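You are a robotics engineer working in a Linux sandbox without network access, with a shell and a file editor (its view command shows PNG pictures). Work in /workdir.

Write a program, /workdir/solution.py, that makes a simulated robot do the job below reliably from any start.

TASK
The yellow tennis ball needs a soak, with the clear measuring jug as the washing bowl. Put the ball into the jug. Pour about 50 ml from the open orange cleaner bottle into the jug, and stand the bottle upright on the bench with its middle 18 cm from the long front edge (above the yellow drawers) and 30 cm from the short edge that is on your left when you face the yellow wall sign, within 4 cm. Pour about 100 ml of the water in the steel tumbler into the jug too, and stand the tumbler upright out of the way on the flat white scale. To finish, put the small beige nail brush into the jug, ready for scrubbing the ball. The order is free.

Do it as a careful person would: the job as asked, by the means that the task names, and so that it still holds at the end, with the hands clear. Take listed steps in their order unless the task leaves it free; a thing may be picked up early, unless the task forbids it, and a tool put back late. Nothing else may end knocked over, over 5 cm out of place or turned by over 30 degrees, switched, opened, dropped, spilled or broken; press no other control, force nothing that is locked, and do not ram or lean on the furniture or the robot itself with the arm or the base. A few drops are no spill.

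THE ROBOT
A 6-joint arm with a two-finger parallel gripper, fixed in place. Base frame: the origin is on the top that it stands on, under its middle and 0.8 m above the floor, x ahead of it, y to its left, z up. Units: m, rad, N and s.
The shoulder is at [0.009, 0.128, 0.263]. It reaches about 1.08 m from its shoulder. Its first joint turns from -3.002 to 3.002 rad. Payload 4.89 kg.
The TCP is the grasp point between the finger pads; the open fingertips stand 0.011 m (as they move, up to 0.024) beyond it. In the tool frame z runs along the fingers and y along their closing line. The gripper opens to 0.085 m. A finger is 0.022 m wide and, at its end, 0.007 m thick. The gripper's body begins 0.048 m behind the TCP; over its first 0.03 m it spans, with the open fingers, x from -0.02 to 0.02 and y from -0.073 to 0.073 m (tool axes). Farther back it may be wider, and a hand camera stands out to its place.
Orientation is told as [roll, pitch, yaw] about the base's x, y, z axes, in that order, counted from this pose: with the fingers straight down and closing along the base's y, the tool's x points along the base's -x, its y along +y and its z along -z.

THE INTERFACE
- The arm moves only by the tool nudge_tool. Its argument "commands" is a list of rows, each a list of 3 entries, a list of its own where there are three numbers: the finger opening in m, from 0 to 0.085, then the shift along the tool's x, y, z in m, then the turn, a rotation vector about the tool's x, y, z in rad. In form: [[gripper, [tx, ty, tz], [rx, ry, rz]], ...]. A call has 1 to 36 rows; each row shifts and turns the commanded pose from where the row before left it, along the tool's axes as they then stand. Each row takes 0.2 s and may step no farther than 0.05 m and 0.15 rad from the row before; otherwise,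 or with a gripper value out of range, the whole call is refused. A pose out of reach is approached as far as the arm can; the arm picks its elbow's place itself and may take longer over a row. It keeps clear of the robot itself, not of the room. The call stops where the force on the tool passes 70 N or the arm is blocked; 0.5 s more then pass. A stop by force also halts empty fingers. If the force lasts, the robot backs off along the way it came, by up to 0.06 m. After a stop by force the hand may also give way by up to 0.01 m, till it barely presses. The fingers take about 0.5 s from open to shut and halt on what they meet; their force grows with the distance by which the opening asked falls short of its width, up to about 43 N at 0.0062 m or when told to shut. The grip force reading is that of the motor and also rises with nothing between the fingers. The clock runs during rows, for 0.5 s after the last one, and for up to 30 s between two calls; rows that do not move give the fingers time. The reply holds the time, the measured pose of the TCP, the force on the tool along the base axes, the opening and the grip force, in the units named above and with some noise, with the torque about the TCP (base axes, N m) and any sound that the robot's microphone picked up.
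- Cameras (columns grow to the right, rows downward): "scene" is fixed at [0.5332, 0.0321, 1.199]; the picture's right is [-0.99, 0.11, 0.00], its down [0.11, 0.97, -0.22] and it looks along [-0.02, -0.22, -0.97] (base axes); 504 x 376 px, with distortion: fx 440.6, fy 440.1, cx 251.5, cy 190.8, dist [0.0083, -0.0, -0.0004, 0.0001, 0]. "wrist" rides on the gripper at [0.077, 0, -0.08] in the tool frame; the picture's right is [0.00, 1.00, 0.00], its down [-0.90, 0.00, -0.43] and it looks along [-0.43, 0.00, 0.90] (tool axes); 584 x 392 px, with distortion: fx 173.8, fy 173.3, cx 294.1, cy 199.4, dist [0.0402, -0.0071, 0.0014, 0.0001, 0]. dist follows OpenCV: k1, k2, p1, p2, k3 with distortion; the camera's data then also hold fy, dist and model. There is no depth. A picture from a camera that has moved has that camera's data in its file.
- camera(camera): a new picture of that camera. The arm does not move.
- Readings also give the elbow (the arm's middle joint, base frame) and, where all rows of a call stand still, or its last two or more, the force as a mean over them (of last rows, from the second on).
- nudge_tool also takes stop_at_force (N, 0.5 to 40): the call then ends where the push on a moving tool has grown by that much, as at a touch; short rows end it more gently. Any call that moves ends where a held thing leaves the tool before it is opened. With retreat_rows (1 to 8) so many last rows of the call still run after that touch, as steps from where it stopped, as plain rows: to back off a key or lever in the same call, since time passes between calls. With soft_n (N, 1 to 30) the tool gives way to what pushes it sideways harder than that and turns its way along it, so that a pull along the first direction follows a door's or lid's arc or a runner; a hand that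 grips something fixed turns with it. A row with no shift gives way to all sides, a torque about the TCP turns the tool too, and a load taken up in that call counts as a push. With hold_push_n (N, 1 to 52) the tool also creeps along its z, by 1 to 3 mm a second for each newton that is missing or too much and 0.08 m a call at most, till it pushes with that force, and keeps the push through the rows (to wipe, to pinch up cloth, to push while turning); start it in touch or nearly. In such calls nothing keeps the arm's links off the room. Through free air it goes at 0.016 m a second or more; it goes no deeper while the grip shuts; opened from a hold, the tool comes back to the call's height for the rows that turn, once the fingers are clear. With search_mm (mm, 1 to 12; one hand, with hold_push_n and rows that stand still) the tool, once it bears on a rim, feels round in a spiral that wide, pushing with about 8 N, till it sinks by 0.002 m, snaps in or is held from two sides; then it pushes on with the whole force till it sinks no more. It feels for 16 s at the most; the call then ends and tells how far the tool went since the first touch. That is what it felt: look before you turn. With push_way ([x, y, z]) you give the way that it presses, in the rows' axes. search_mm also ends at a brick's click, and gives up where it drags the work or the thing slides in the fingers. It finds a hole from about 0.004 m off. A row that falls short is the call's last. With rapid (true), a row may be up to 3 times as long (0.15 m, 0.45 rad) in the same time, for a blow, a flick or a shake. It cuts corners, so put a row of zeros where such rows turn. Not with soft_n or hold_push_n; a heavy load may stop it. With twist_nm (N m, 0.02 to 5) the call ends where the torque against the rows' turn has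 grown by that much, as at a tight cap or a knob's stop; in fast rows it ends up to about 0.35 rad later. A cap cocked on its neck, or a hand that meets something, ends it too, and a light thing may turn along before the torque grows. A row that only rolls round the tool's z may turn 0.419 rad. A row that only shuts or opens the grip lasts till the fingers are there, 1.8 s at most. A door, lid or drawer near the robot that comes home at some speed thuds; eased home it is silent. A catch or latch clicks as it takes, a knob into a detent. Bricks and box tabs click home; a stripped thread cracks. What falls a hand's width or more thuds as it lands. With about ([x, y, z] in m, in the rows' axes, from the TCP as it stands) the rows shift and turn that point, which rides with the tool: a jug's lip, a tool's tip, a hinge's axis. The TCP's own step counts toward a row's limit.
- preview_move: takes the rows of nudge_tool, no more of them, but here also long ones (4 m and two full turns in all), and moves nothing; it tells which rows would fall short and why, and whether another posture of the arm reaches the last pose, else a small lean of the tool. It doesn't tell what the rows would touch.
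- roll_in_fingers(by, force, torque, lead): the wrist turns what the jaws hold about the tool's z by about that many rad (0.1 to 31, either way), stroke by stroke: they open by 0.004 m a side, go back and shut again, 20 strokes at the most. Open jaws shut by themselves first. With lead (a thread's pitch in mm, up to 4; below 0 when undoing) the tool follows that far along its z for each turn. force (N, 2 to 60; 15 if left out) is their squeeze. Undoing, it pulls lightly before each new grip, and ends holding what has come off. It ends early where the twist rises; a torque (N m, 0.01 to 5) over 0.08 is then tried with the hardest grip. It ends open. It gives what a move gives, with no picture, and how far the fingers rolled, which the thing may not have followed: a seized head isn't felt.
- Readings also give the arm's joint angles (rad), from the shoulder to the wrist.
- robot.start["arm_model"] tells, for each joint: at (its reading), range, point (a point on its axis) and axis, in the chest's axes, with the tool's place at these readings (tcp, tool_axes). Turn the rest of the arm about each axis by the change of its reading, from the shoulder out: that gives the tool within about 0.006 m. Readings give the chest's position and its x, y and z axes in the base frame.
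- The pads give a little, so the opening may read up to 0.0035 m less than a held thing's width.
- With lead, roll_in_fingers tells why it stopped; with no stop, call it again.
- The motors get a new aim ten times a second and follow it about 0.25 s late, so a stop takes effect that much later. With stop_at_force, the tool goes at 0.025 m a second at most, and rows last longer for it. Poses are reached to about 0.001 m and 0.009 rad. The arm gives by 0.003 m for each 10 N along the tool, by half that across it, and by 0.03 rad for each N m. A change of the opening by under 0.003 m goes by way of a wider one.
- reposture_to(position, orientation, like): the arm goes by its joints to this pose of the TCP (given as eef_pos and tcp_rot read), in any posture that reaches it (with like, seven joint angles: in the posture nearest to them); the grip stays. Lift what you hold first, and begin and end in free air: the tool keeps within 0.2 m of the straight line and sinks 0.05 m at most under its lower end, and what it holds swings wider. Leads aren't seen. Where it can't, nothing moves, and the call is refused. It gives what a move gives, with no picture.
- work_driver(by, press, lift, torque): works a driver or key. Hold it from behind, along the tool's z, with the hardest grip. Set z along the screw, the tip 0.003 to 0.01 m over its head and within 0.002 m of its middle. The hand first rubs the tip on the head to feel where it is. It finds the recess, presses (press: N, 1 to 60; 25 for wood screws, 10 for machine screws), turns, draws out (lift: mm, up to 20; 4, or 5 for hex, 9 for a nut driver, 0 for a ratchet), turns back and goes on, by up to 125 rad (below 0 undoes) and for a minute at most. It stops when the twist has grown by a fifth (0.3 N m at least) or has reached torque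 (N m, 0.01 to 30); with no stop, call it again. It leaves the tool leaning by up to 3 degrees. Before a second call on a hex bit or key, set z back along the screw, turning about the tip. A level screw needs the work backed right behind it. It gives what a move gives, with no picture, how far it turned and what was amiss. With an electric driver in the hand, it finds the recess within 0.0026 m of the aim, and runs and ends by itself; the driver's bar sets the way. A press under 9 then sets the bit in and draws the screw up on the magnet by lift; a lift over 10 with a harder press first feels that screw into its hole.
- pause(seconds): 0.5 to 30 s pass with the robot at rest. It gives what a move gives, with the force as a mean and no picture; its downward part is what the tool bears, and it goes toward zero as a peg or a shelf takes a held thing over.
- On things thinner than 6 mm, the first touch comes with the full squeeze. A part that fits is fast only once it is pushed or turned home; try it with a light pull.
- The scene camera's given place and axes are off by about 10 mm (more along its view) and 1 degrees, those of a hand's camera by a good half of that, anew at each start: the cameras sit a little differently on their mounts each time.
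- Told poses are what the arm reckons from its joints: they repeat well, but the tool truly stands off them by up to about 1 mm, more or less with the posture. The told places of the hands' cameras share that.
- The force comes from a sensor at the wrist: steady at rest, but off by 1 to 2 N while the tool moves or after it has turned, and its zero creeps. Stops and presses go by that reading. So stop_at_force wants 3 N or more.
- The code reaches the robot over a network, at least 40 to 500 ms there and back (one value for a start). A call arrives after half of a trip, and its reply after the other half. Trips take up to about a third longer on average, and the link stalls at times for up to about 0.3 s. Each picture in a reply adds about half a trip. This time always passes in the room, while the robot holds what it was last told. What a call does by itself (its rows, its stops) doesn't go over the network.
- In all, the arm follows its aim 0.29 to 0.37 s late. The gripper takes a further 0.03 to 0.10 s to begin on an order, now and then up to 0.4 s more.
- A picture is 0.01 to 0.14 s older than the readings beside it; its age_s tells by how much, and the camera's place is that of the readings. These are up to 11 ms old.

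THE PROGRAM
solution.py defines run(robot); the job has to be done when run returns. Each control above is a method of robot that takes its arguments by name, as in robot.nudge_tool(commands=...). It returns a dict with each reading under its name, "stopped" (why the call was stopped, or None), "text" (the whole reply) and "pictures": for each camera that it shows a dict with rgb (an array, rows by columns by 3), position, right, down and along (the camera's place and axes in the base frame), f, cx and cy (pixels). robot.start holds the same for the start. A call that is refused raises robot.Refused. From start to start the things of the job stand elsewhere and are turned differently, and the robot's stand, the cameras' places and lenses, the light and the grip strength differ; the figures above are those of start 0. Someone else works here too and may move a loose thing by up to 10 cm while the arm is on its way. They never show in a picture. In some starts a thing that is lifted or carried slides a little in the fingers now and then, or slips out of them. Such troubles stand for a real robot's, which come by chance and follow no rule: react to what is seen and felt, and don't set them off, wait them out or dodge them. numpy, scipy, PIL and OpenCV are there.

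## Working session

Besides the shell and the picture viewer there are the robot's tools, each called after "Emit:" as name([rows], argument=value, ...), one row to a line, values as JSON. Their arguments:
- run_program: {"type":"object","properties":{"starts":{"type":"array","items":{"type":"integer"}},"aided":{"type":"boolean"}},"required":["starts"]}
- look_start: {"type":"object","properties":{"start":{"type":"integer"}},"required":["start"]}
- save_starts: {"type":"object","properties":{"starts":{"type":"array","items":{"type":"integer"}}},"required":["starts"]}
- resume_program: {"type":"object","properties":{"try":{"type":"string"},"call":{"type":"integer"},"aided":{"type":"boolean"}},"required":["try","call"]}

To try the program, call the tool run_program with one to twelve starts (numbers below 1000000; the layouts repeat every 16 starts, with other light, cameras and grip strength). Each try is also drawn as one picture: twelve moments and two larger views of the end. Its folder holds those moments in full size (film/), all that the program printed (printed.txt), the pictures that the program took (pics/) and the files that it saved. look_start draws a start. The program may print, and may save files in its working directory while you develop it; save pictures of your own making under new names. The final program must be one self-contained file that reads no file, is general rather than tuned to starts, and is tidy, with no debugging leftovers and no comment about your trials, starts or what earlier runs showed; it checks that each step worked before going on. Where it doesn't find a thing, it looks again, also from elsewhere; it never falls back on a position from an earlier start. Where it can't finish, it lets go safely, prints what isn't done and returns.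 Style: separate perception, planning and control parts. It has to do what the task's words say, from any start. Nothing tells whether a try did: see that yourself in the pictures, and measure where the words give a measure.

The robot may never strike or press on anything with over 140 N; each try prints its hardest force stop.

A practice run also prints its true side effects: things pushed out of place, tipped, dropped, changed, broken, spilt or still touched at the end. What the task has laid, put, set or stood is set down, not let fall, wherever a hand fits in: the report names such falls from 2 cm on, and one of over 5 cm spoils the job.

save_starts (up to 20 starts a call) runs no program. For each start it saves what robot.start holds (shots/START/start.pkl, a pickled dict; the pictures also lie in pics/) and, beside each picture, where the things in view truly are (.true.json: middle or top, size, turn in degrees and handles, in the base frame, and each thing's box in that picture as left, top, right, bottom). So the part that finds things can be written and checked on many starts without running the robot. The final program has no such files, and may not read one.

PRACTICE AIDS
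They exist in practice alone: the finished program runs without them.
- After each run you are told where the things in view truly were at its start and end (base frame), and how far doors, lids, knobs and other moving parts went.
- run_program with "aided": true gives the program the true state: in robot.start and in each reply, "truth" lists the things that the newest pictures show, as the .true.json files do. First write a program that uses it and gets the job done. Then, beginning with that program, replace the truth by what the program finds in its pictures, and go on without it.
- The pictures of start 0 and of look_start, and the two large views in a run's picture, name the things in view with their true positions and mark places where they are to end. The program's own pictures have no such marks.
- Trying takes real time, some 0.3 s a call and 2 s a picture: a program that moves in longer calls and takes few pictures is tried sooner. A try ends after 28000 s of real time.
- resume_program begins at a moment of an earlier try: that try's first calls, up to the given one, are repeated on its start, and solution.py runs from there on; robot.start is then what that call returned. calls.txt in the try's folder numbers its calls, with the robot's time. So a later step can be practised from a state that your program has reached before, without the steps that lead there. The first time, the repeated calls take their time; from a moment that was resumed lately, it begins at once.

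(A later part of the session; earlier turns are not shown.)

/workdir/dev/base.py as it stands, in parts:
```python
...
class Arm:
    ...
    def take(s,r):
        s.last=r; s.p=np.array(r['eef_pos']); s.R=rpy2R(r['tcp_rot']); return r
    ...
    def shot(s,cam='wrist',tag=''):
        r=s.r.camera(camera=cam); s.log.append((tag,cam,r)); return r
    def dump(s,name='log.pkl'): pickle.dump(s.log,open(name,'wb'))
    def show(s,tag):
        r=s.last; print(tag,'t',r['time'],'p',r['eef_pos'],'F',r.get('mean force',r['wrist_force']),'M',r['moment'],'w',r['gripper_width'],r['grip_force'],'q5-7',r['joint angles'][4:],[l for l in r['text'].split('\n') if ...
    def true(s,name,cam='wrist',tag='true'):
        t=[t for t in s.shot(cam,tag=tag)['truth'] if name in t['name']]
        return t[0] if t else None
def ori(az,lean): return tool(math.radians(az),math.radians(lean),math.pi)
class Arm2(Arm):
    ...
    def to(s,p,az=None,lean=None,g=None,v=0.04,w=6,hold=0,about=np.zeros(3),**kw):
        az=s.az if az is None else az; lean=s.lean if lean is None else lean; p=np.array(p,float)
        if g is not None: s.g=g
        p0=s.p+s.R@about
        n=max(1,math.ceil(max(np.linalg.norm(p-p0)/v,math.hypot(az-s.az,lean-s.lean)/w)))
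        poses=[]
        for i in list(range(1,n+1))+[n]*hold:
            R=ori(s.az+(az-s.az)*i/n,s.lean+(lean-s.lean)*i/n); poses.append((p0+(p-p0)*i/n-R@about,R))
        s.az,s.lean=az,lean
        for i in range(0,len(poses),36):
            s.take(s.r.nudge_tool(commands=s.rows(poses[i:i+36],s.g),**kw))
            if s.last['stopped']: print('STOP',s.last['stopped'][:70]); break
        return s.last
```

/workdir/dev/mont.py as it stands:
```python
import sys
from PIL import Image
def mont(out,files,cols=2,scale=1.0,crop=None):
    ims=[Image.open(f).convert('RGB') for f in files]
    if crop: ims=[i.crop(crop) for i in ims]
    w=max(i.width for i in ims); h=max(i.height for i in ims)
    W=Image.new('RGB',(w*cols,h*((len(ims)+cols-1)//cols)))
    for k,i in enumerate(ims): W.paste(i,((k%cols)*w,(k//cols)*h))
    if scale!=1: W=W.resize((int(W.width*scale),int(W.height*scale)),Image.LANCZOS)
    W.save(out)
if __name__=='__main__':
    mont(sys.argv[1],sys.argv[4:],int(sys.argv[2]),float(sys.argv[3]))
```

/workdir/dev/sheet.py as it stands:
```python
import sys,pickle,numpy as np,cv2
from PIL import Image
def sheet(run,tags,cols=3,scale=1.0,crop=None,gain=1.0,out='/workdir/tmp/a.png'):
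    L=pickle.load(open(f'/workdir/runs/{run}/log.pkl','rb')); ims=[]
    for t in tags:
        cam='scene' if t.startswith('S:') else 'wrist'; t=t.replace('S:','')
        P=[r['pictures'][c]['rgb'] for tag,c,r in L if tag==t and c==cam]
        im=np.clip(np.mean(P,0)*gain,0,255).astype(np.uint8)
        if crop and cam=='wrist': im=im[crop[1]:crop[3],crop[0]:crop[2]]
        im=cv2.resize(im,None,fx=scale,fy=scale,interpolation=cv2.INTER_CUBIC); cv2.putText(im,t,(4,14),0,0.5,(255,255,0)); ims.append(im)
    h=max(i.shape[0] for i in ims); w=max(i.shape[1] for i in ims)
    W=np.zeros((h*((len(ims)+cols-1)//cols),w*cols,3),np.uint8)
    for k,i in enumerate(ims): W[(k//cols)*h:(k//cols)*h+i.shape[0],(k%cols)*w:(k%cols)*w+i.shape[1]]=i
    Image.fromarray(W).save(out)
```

Emit:
run_program(starts=[0], aided=true)

```text
start 0: the program ran to its end; ended at 198 s after 116 calls; force stops 0; side effects: none; picture: runs/009_start0/film.png
truly, at the start (base frame, m): tennis ball middle [0.648, 0.029, 0.033], turned 97.0 degrees; measuring jug middle [0.77, -0.035, 0.073], turned 90.0 degrees; cleaner bottle middle [0.6, -0.08, 0.124], turned 90.0 degrees; cleaning bench top top [0.58, -0.24, 0.0], turned 90.0 degrees; steel tumbler middle [0.375, 0.022, 0.053], turned -170.0 degrees; kitchen scale pan top [0.4, -0.518, 0.018], turned -180.0 degrees; nail brush middle [0.505, -0.083, 0.017], turned 105.0 degrees
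truly, at the end (base frame, m): tennis ball middle [0.783, -0.088, 0.037], turned 22.0 degrees; measuring jug middle [0.777, -0.059, 0.073], turned 90.0 degrees; cleaner bottle middle [0.398, -0.522, 0.142], turned 74.0 degrees; cleaning bench top top [0.58, -0.24, 0.0], turned 90.0 degrees; steel tumbler middle [0.375, 0.022, 0.053], turned -170.0 degrees; nail brush middle [0.769, -0.063, 0.078], turned -136.0 degrees; drawn wet wipe middle [0.743, -0.226, 0.013], its own corners [[0.76, -0.233, 0.0], [0.733, -0.197, 0.001], [0.758, -0.276, 0.002], [0.797, -0.239, 0.0]], 19% lying open; short five kilo dumbbell middle [0.52, -0.26, 0.073], turned -180.0 degrees; sponge middle [0.75, -0.38, 0.016]; middle bench drawer middle [0.59, -0.03, -0.14], slid to 0.0 (shut 0.0, open 0.36); spray bottle trigger middle [0.72, -0.483, 0.225], turned to -0.0 degrees (shut 0.0, open 20.0)
truly, parts that move: middle bench drawer slides from 0 (shut) to 360 (open) mm: 0 at the start, 0 to 0 on the way, 0 at the end; spray bottle trigger turns from 0 (shut) to 20 (open) degrees: -0 at the start, -0 to -0 on the way, -0 at the end; kitchen scale tare button slides from 0 (shut) to 2 (open) mm: -0 at the start, -0 to -0 on the way, -0 at the end; left bench drawer slides from 0 (shut) to 360 (open) mm: 0 at the start, 0 to 0 on the way, 0 at the end; dial turns from 0 (shut) to 355 (open) degrees: 0 at the start, 0 to 0 on the way, 0 at the end
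.0615 43.2 q5-7 [1.642, 1.196, -2.272] []
  blue [268]
86 t 86.1 p [0.7416, 0.0294, 0.2212] F [2.47, -2.07, -3.75] M [0.03, 0.06, 0.19] w 0.0615 42.8 q5-7 [1.632, 1.185, -2.269] []
  blue [266]
87 t 91.2 p [0.7412, 0.0285, 0.2225] F [2.17, -1.77, -3.39] M [-0.01, 0.01, 0.18] w 0.0615 42.0 q5-7 [1.607, 1.173, -2.286] []
  blue [262]
88 t 96.3 p [0.7413, 0.0288, 0.224] F [2.12, -1.7, -3.46] M [-0.02, -0.01, 0.16] w 0.0615 43.2 q5-7 [1.592, 1.164, -2.293] []
  blue [260]
89 t 101.3 p [0.7413, 0.0281, 0.2256] F [2.22, -1.6, -3.5] M [0.01, 0.0, 0.18] w 0.0615 42.5 q5-7 [1.571, 1.154, -2.302] []
  blue [256]
90 t 106.4 p [0.7419, 0.0282, 0.2272] F [2.63, -1.64, -3.92] M [-0.01, 0.09, 0.23] w 0.0615 42.4 q5-7 [1.557, 1.134, -2.309] []
  blue [252]
STOP stopped in row 5: the force on the tool changed by as much as was aske
ball t 156.2 p [0.6481, 0.029, 0.0451] F [0.87, 0.19, 2.08] M [0.08, 0.05, -0.02] w 0.0441 41.2 q5-7 [2.524, 1.571, -0.182] []
STOP stopped in row 5: the force on the tool changed by as much as was aske
ballin t 165.7 p [0.7696, -0.05, 0.1615] F [0.4, -0.6, 0.7] M [0.08, 0.07, 0.01] w 0.0441 41.3 q5-7 [2.098, 1.569, -0.262] []
rel t 169.9 p [0.7697, -0.0501, 0.1731] F [0.31, -0.41, -1.14] M [0.07, 0.04, -0.02] w 0.0517 0.0 q5-7 [2.066, 1.567, -0.265] ['heard: thud']
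{'name': 'tennis ball', 'centre': [0.778, -0.09, 0.037], 'size': [0.066, 0.066, 0.066], 'yaw': 41.0, 'tilt': 87, 'foot_top_z': [0.0, 0.074]}
{'name': 'tennis ball', 'centre': [0.778, -0.09, 0.037], 'size': [0.066, 0.066, 0.066], 'yaw': 41.0, 'tilt': 87, 'foot_top_z': [0.0, 0.074]} {'name': 'measuring jug', 'centre': [0.776, -0.059, 0.073], 'size': [0.173, 0.12, 0.145], 'yaw': 90.0, 'tilt': 0, 'foot_top_z': [0.0, 0.145], 'handles': [[0.777, 0.021, 0.08]]}
brush t 182.3 p [0.5043, -0.0827, 0.0298] F [0.5, 0.76, 0.95] M [-0.02, 0.04, -0.06] w 0.0357 43.0 q5-7 [2.787, 1.573, 0.82] []
STOP stopped in row 6: the force on the tool changed by as much as was aske
brin t 193.1 p [0.7703, -0.0497, 0.18] F [0.7, 0.5, 0.7] M [-0.07, 0.1, 0.0] w 0.0359 42.9 q5-7 [2.049, 1.573, -0.26] []
rel t 195.4 p [0.7704, -0.0499, 0.1817] F [0.4, 0.11, -0.69] M [-0.04, 0.04, -0.01] w 0.0443 0.1 q5-7 [2.054, 1.566, -0.262] []
{'name': 'nail brush', 'centre': [0.769, -0.063, 0.078], 'size': [0.095, 0.036, 0.034], 'yaw': -136.0, 'tilt': 42, 'foot_top_z': [0.038, 0.119]}
{'name': 'nail brush', 'centre': [0.769, -0.063, 0.078], 'size': [0.095, 0.036, 0.034], 'yaw': -136.0, 'tilt': 42, 'foot_top_z': [0.038, 0.119]}
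```

```bash
cd /workdir; cd dev; python3 -c "
from sheet import *
sheet('009_start0',['q74','q80','q84','q87','q90','w1','jugside','ballgrip','ballin','brgrip','brin','brup'],3,1.0,crop=(60,0,524,392),gain=1.3)"
```

```text
(no output)
```

View /workdir/tmp/a.png

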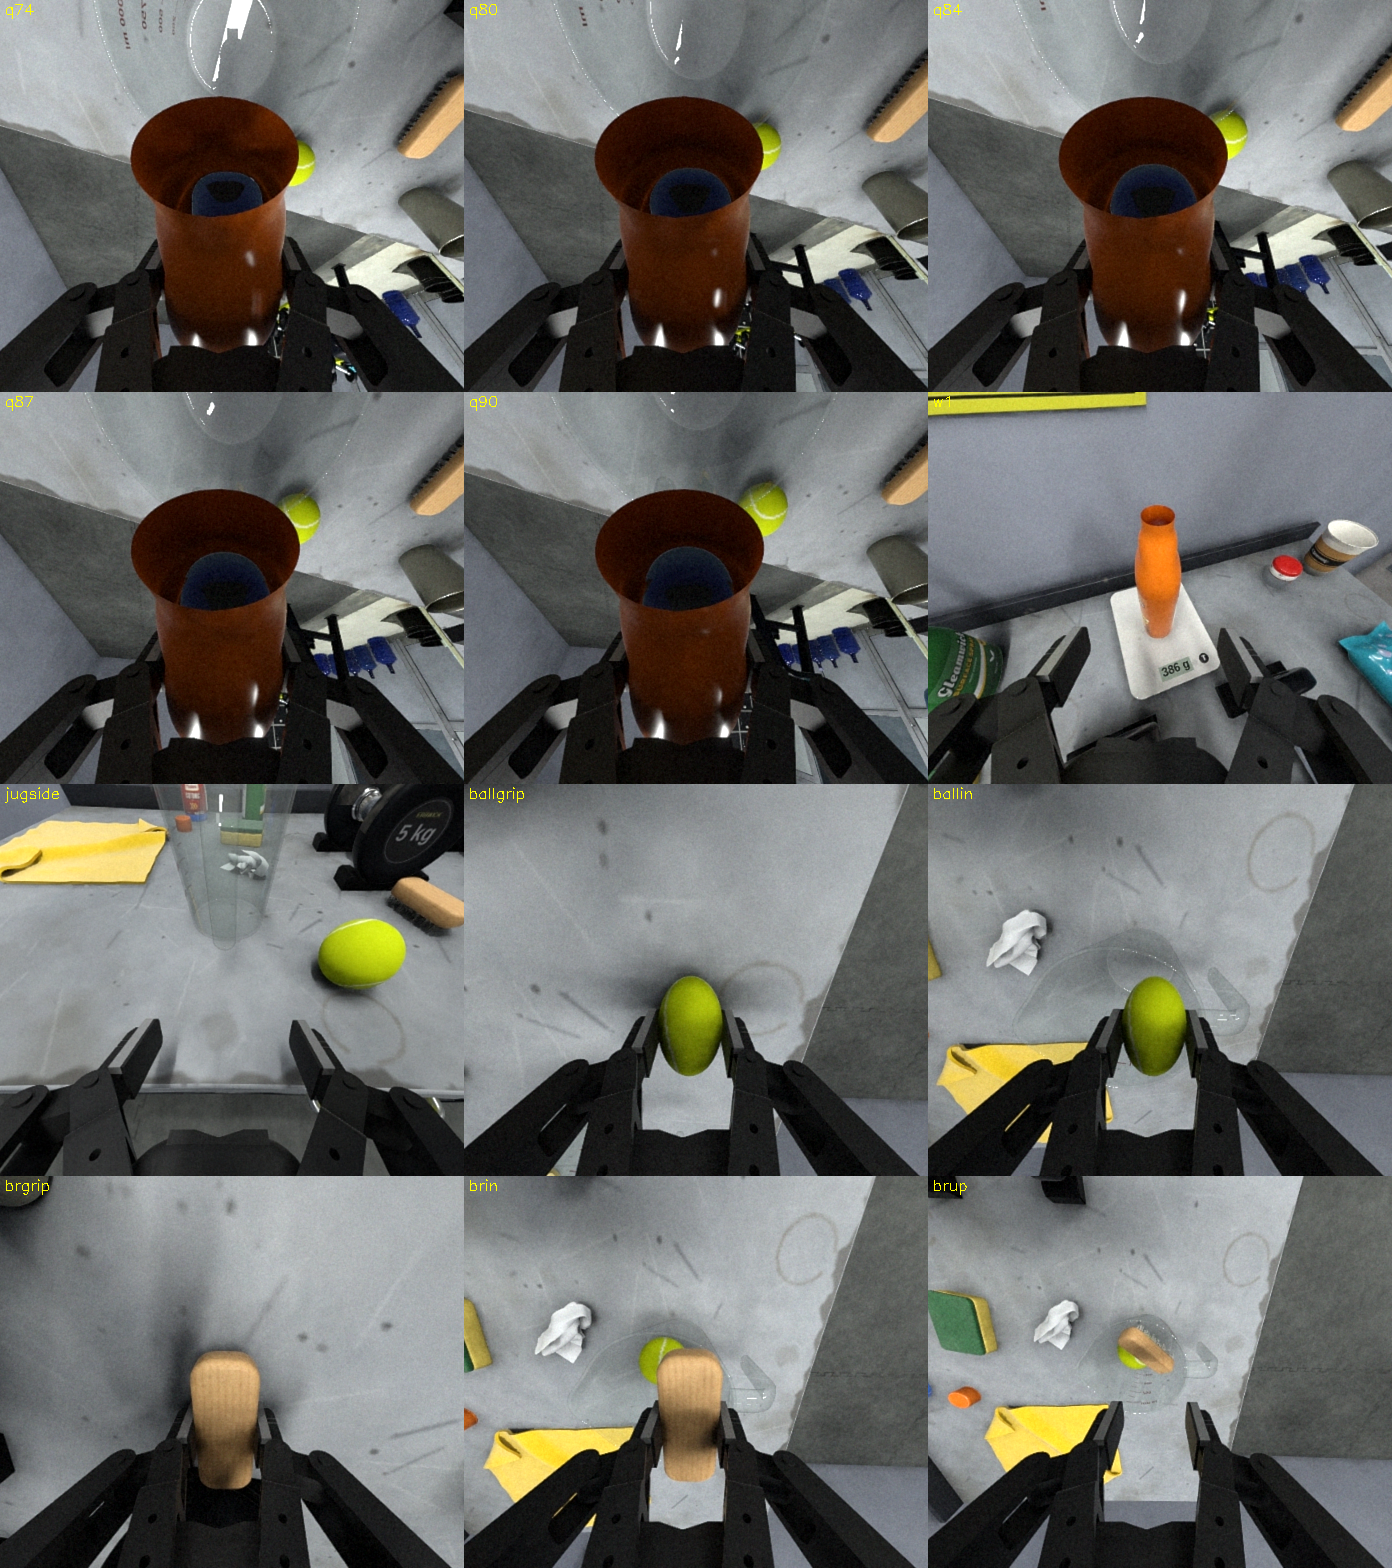

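```bash
cd /workdir; python3 -c "
import pickle
for run in ('008_start0','009_start0'):
  L=pickle.load(open(f'runs/{run}/log.pkl','rb')); last=None
  for t,c,r in L:
    j=[x for x in r['truth'] if 'jug' in x['name']]; b=[(x['centre'],x['tilt'],x['foot_top_z']) for x in r['truth'] if 'cleaner' in x['name']]
    if j and (j[0]['centre'],j[0]['tilt'])!=last: last=(j[0]['centre'],j[0]['tilt']); print(run,t,last,b)
"; cd dev; python3 /workdir/dev/mont.py /workdir/tmp/a.png 3 1.0 $(ls /workdir/runs/009_start0/film/* | sed -n '2,4p'); ls /workdir/runs/009_start0/film/
```

```text
008_start0 pre ([0.77, -0.035, 0.073], 0) [([0.6, -0.08, 0.124], 0, [0.0, 0.248])]
008_start0 after ([0.779, -0.051, 0.073], 0) [([0.754, -0.021, 0.299], 0, [0.175, 0.423])]
009_start0 grip ([0.77, -0.035, 0.073], 0) [([0.6, -0.08, 0.124], 0, [0.0, 0.248])]
009_start0 p74 ([0.772, -0.042, 0.073], 0) [([0.733, 0.052, 0.189], 72, [0.103, 0.275])]
009_start0 w1 ([0.776, -0.059, 0.073], 0) [([0.398, -0.522, 0.142], 0, [0.018, 0.266])]
009_start0 brrel ([0.777, -0.059, 0.073], 0) [([0.398, -0.522, 0.142], 0, [0.018, 0.266])]
00_0s.png
01_19s.png
02_39s.png
03_50s.png
04_66s.png
05_81s.png
06_96s.png
07_107s.png
08_134s.png
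09_154s.png
10_177s.png
11_198s.png
```

View /workdir/runs/009_start0/film.png

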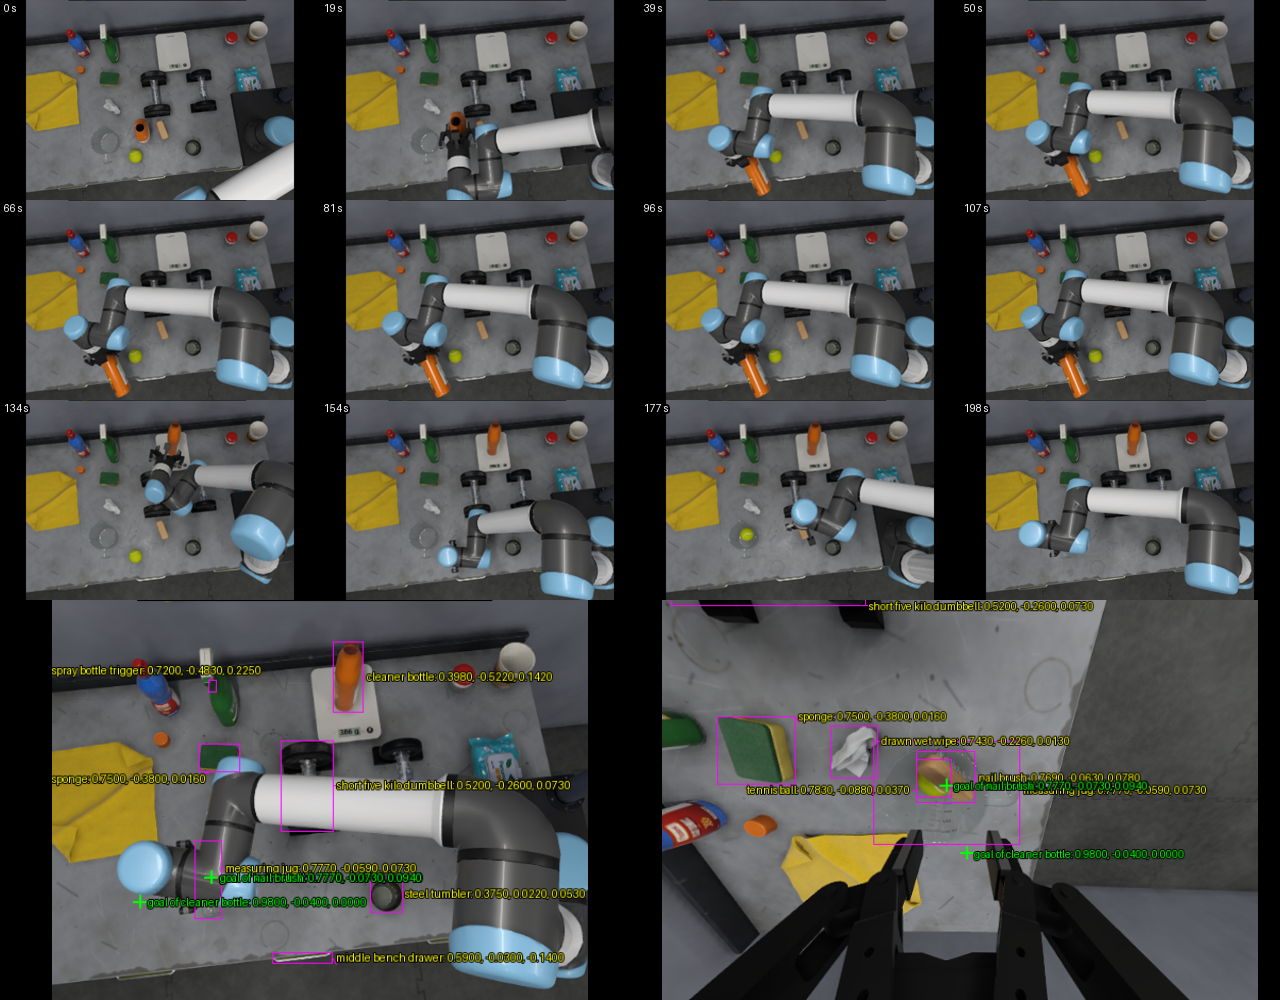

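```bash
cd /workdir; cat > dev/e7.py <<'E'
def run(robot):
    a=Arm2(robot); d=math.radians; H=0.15; L=58
    T=np.array([0.6,-0.074,H]); R=ori(270,L)
    a.to([0.6,0.2,0.35],270,20)
    a.to(T-R[:,2]*0.15,270,L); a.to(T,v=0.01,stop_at_force=6); a.to(T,g=0,hold=4); a.shot(tag='grip'); a.show('grip')
    a.to(T+[0,0,0.17],v=0.015); a.show('lift')
    lip=R.T@(np.array([0.6,-0.096,0.233])-T); AZ=290
    J=np.array([0.77,-0.05,0]); 
    def tilt(th,z,**k): return a.to(J+[0,0,z],AZ,L-th,about=lip,**k)
    tilt(0,0.41,v=0.02,w=3); tilt(40,0.37,v=0.02,w=2); tilt(60,0.29,v=0.02,w=2); tilt(75,0.24,v=0.01,w=1); tilt(85,0.21,v=0.01,w=1)
    n=0
    for th in np.arange(88,112,1.0):
        tilt(th,0.2,v=0.01,w=0.5); 
        for k in range(3):
            r=a.shot(tag='p%d_%d'%(th,k)); a.take(robot.pause(seconds=0.5))
        im=r['pictures']['wrist']['rgb'].astype(int); b=((im[...,2]-im[...,0])>20)[:200,250:340].sum(1); top=(b>3).nonzero()[0][:1]
        print(th,a.last['time'],'blue',top,[t['tilt'] for t in r['truth'] if 'cleaner' in t['name']],[l for l in a.last['text'].split('\n') if 'heard' in l])
        if len(top) and top[0]<100: n+=1
        if n>=4: break
    a.shot('scene',tag='pour')
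    tilt(88,0.21,v=0.02,w=2,hold=5); a.shot(tag='back88'); tilt(75,0.24,v=0.02,w=3); tilt(40,0.37,v=0.02,w=3); tilt(0,0.41,v=0.02,w=3)
    off=R.T@(np.array([0.6,-0.08,0])-T)
    a.to([0.55,-0.05,0.2],250,about=off,v=0.025,w=3); S=np.array([0.4,-0.518,0.018]); a.to(S+[0,0,0.18],about=off,v=0.025); a.to(S+[0,0,0.01],about=off,v=0.02)
    a.to(S-[0,0,0.01],about=off,v=0.002,stop_at_force=3); p=a.p.copy(); a.to(p,g=0.085,hold=4); a.to(p-a.R[:,2]*0.14,v=0.02,hold=3); a.shot(tag='w1')
    a.to([0.55,0.0,0.4],250,20); a.to([0.77,0.2,0.2],270,45);a.to([0.77,0.12,0.05],270,60); a.shot(tag='jugside');a.shot(tag='jugside'); a.to([0.77,0.2,0.25],270,30); a.to([0.77,-0.02,0.2],270,25); a.shot(tag='jugtop')
    a.dump()
E
cat dev/base.py dev/e7.py > solution.py
```

```text
(no output)
```

Emit:
run_program(starts=[0], aided=true)

```text
start 0: the program ran to its end; ended at 130 s after 81 calls; force stops 0; side effects: none; picture: runs/010_start0/film.png
truly, at the start (base frame, m): tennis ball middle [0.648, 0.029, 0.033], turned 97.0 degrees; measuring jug middle [0.77, -0.035, 0.073], turned 90.0 degrees; cleaner bottle middle [0.6, -0.08, 0.124], turned 90.0 degrees; cleaning bench top top [0.58, -0.24, 0.0], turned 90.0 degrees; steel tumbler middle [0.375, 0.022, 0.053], turned -170.0 degrees; kitchen scale pan top [0.4, -0.518, 0.018], turned -180.0 degrees; nail brush middle [0.505, -0.083, 0.017], turned 105.0 degrees
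truly, at the end (base frame, m): tennis ball middle [0.648, 0.029, 0.033], turned 97.0 degrees; measuring jug middle [0.77, -0.035, 0.073], turned 90.0 degrees; cleaner bottle middle [0.4, -0.517, 0.142], turned 74.0 degrees; cleaning bench top top [0.58, -0.24, 0.0], turned 90.0 degrees; steel tumbler middle [0.375, 0.022, 0.053], turned -170.0 degrees; nail brush middle [0.505, -0.083, 0.017], turned 105.0 degrees; drawn wet wipe middle [0.743, -0.226, 0.013], its own corners [[0.76, -0.233, 0.0], [0.733, -0.197, 0.001], [0.758, -0.276, 0.002], [0.797, -0.239, 0.0]], 19% lying open; short five kilo dumbbell middle [0.52, -0.26, 0.073], turned -180.0 degrees; middle bench drawer middle [0.59, -0.03, -0.14], slid to 0.0 (shut 0.0, open 0.36); sponge middle [0.75, -0.38, 0.016]; left bench drawer middle [1.003, -0.03, -0.14], slid to 0.0 (shut 0.0, open 0.36)
truly, parts that move: middle bench drawer slides from 0 (shut) to 360 (open) mm: 0 at the start, 0 to 0 on the way, 0 at the end; spray bottle trigger turns from 0 (shut) to 20 (open) degrees: -0 at the start, -0 to -0 on the way, -0 at the end; kitchen scale tare button slides from 0 (shut) to 2 (open) mm: -0 at the start, -0 to -0 on the way, -0 at the end; left bench drawer slides from 0 (shut) to 360 (open) mm: 0 at the start, 0 to 0 on the way, 0 at the end; dial turns from 0 (shut) to 355 (open) degrees: 0 at the start, 0 to 0 on the way, 0 at the end
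grip t 15.5 p [0.6001, -0.074, 0.1508] F [-0.8, 0.19, 2.32] M [-0.3, 0.03, -0.05] w 0.0615 43.1 q5-7 [2.602, 2.587, -1.578] []
lift t 19.3 p [0.6003, -0.075, 0.3188] F [0.2, 0.2, -4.3] M [-0.07, 0.0, -0.04] w 0.0615 43.0 q5-7 [2.196, 2.578, -1.587] []
88.0 44.2 blue [] [88] []
89.0 50.7 blue [147] [89] []
90.0 57.1 blue [144] [90] []
91.0 63.6 blue [10] [91] []
92.0 69.9 blue [0] [92] []
93.0 76.6 blue [0] [93] []
94.0 83.1 blue [0] [94] []
STOP stopped in row 6: the force on the tool changed by as much as was aske
```

```bash
cd /workdir; cd dev; python3 -c "
from sheet import *
sheet('010_start0',['p88_2','p90_2','p91_0','p91_2','p92_0','p92_2','p93_2','p94_0','p94_2','back88','w1','jugside'],4,1.4,crop=(150,0,440,330),gain=1.4)"
```

```text
(no output)
```

View /workdir/tmp/a.png

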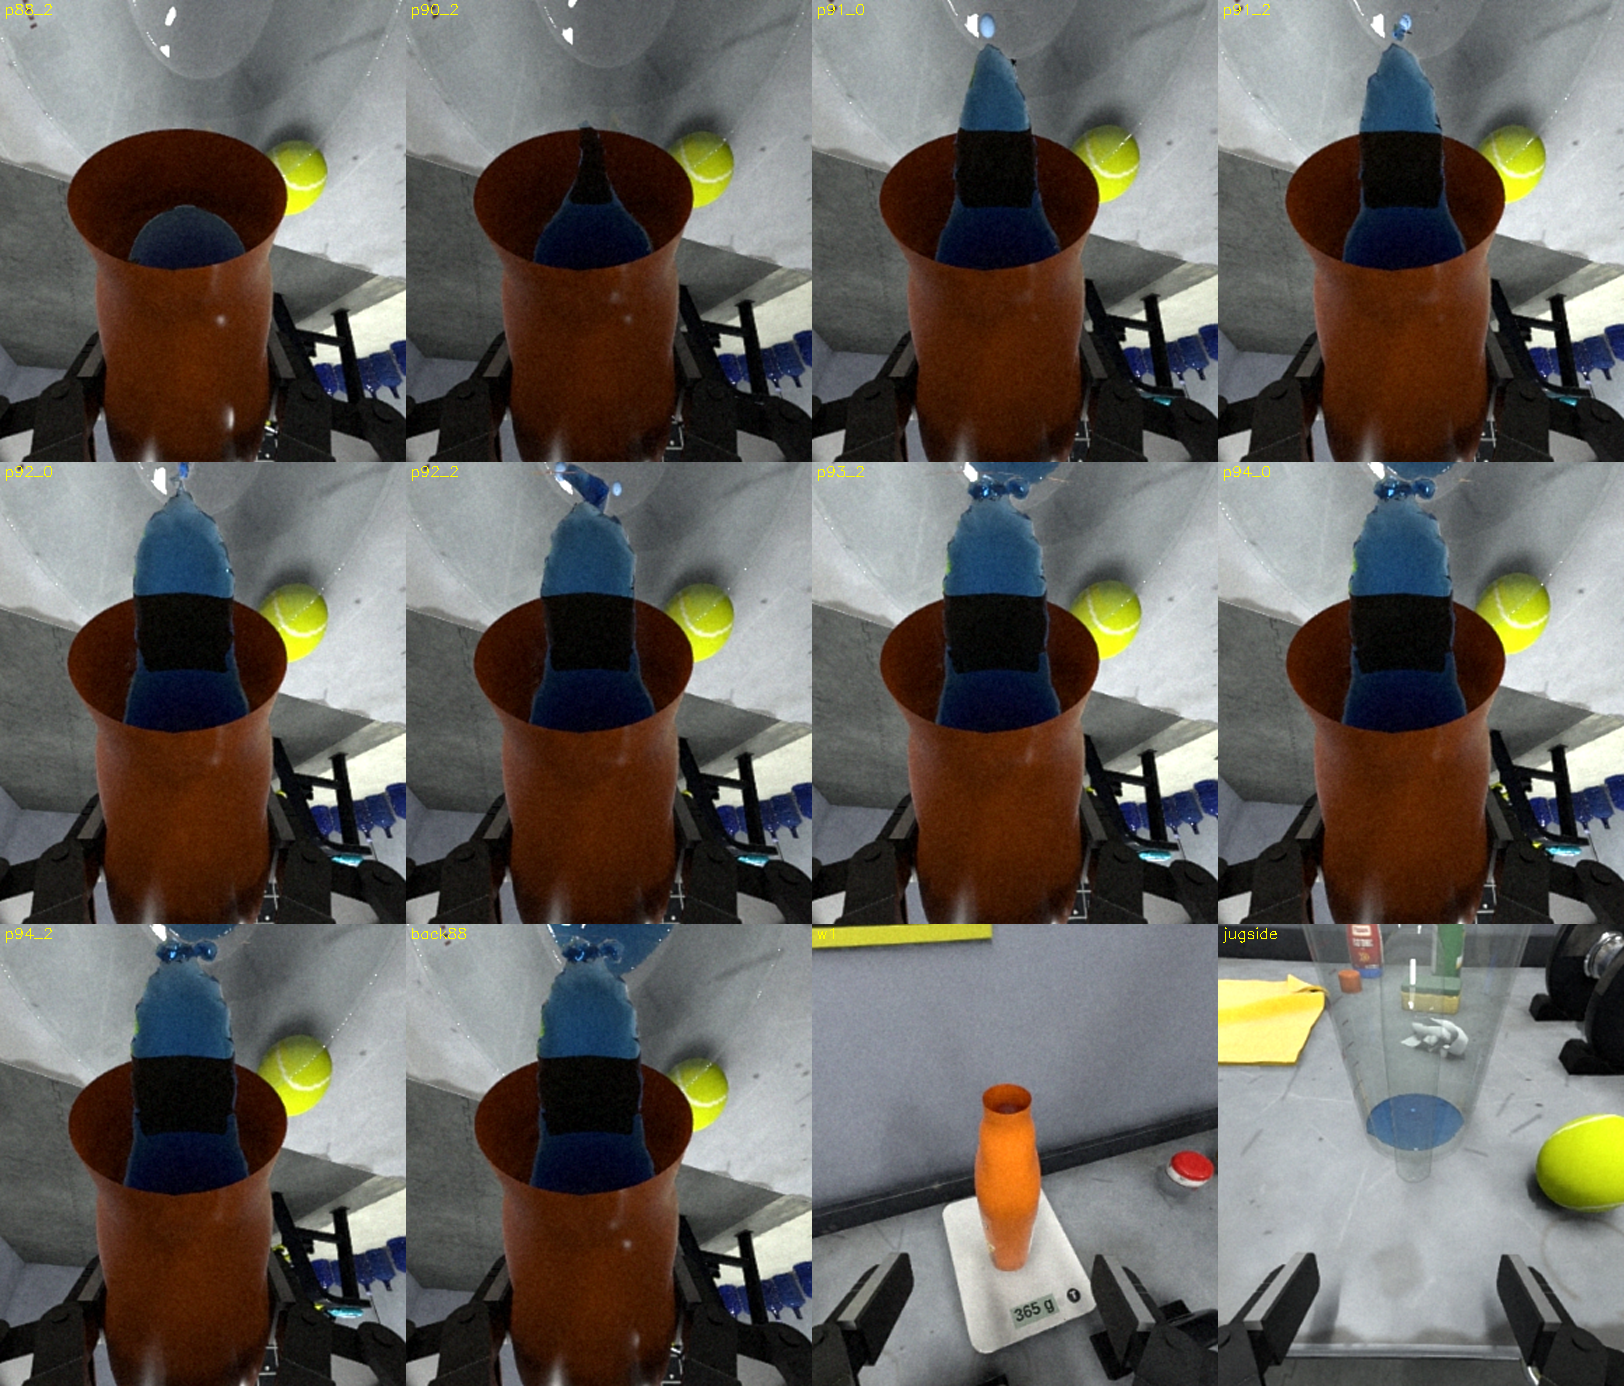

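```bash
cd /workdir; head -8 runs/006_start0/calls.txt; ls runs/006_start0/film; cat > dev/e8.py <<'E'
def run(robot):
    a=Arm2(robot); L=35
    tr={t['name']:t for t in robot.start['truth']}
    bench=tr['cleaning bench top']['yaw']-90; AZ=270+bench
    T=np.array(tr['steel tumbler']['centre'][:2]+[0.075]); R=ori(AZ,L)
    a.to([a.p[0],a.p[1],0.42]); a.to([T[0]+0.05,T[1]+0.1,0.40],AZ,20)
    need=True
    for k,v in enumerate([0.02,0.02,0.01,0.03,0.02,0.04,0.005,0.02]):
        if need:
            a.to(T-R[:,2]*0.14,AZ,L,g=0.085); t=a.true('tumbler',tag='pre')
            print('pre',t and (t['centre'],t['tilt']))
            if not t or t['tilt']>5: break
            T[:2]=t['centre'][:2]; a.to(T-R[:,2]*0.14); a.to(T,v=0.02); t=a.true('tumbler',tag='at')
            if np.hypot(*(T[:2]-t['centre'][:2]))>0.005: print('moved',t['centre']); continue
            a.to(T,g=0,hold=4); need=False
        t0=a.last['time']; a.to(T+[0,0,0.17],v=v,hold=3); t=a.true('tumbler',tag='up%d'%k)
        print(k,v,'t',t0,a.last['time'],'w',a.last['gripper_width'],a.last['grip_force'],'z',a.p[2],t and (np.round(np.array(t['centre'])-a.p,3),t['tilt']),[l for l in a.last['text'].split('\n') if 'heard' in l])
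        if a.last['gripper_width']<0.05: need=True; continue
        a.to(T+[0,0,0.015],v=0.02); a.to(T-[0,0,0.01],v=0.003,stop_at_force=4)
        if k%2: a.to(a.p,g=0.085,hold=3); need=True
    a.dump()
E
sed -i "s/print('STOP',s.last\['stopped'\]\[:70\]); break/('as much as' in s.last['stopped'] or print('STOP',s.last['stopped'][:70])); break/" dev/base.py
cat dev/base.py dev/e8.py > solution.py
```

```text
1 3.6 s nudge_tool
2 5.6 s nudge_tool
3 6.0 s camera
4 8.3 s nudge_tool
5 8.6 s camera
6 10.7 s nudge_tool
7 11.0 s camera
8 14.1 s nudge_tool
00_0s.png
01_11s.png
02_27s.png
03_38s.png
04_49s.png
05_67s.png
06_78s.png
07_94s.png
08_103s.png
09_119s.png
10_139s.png
11_148s.png
```

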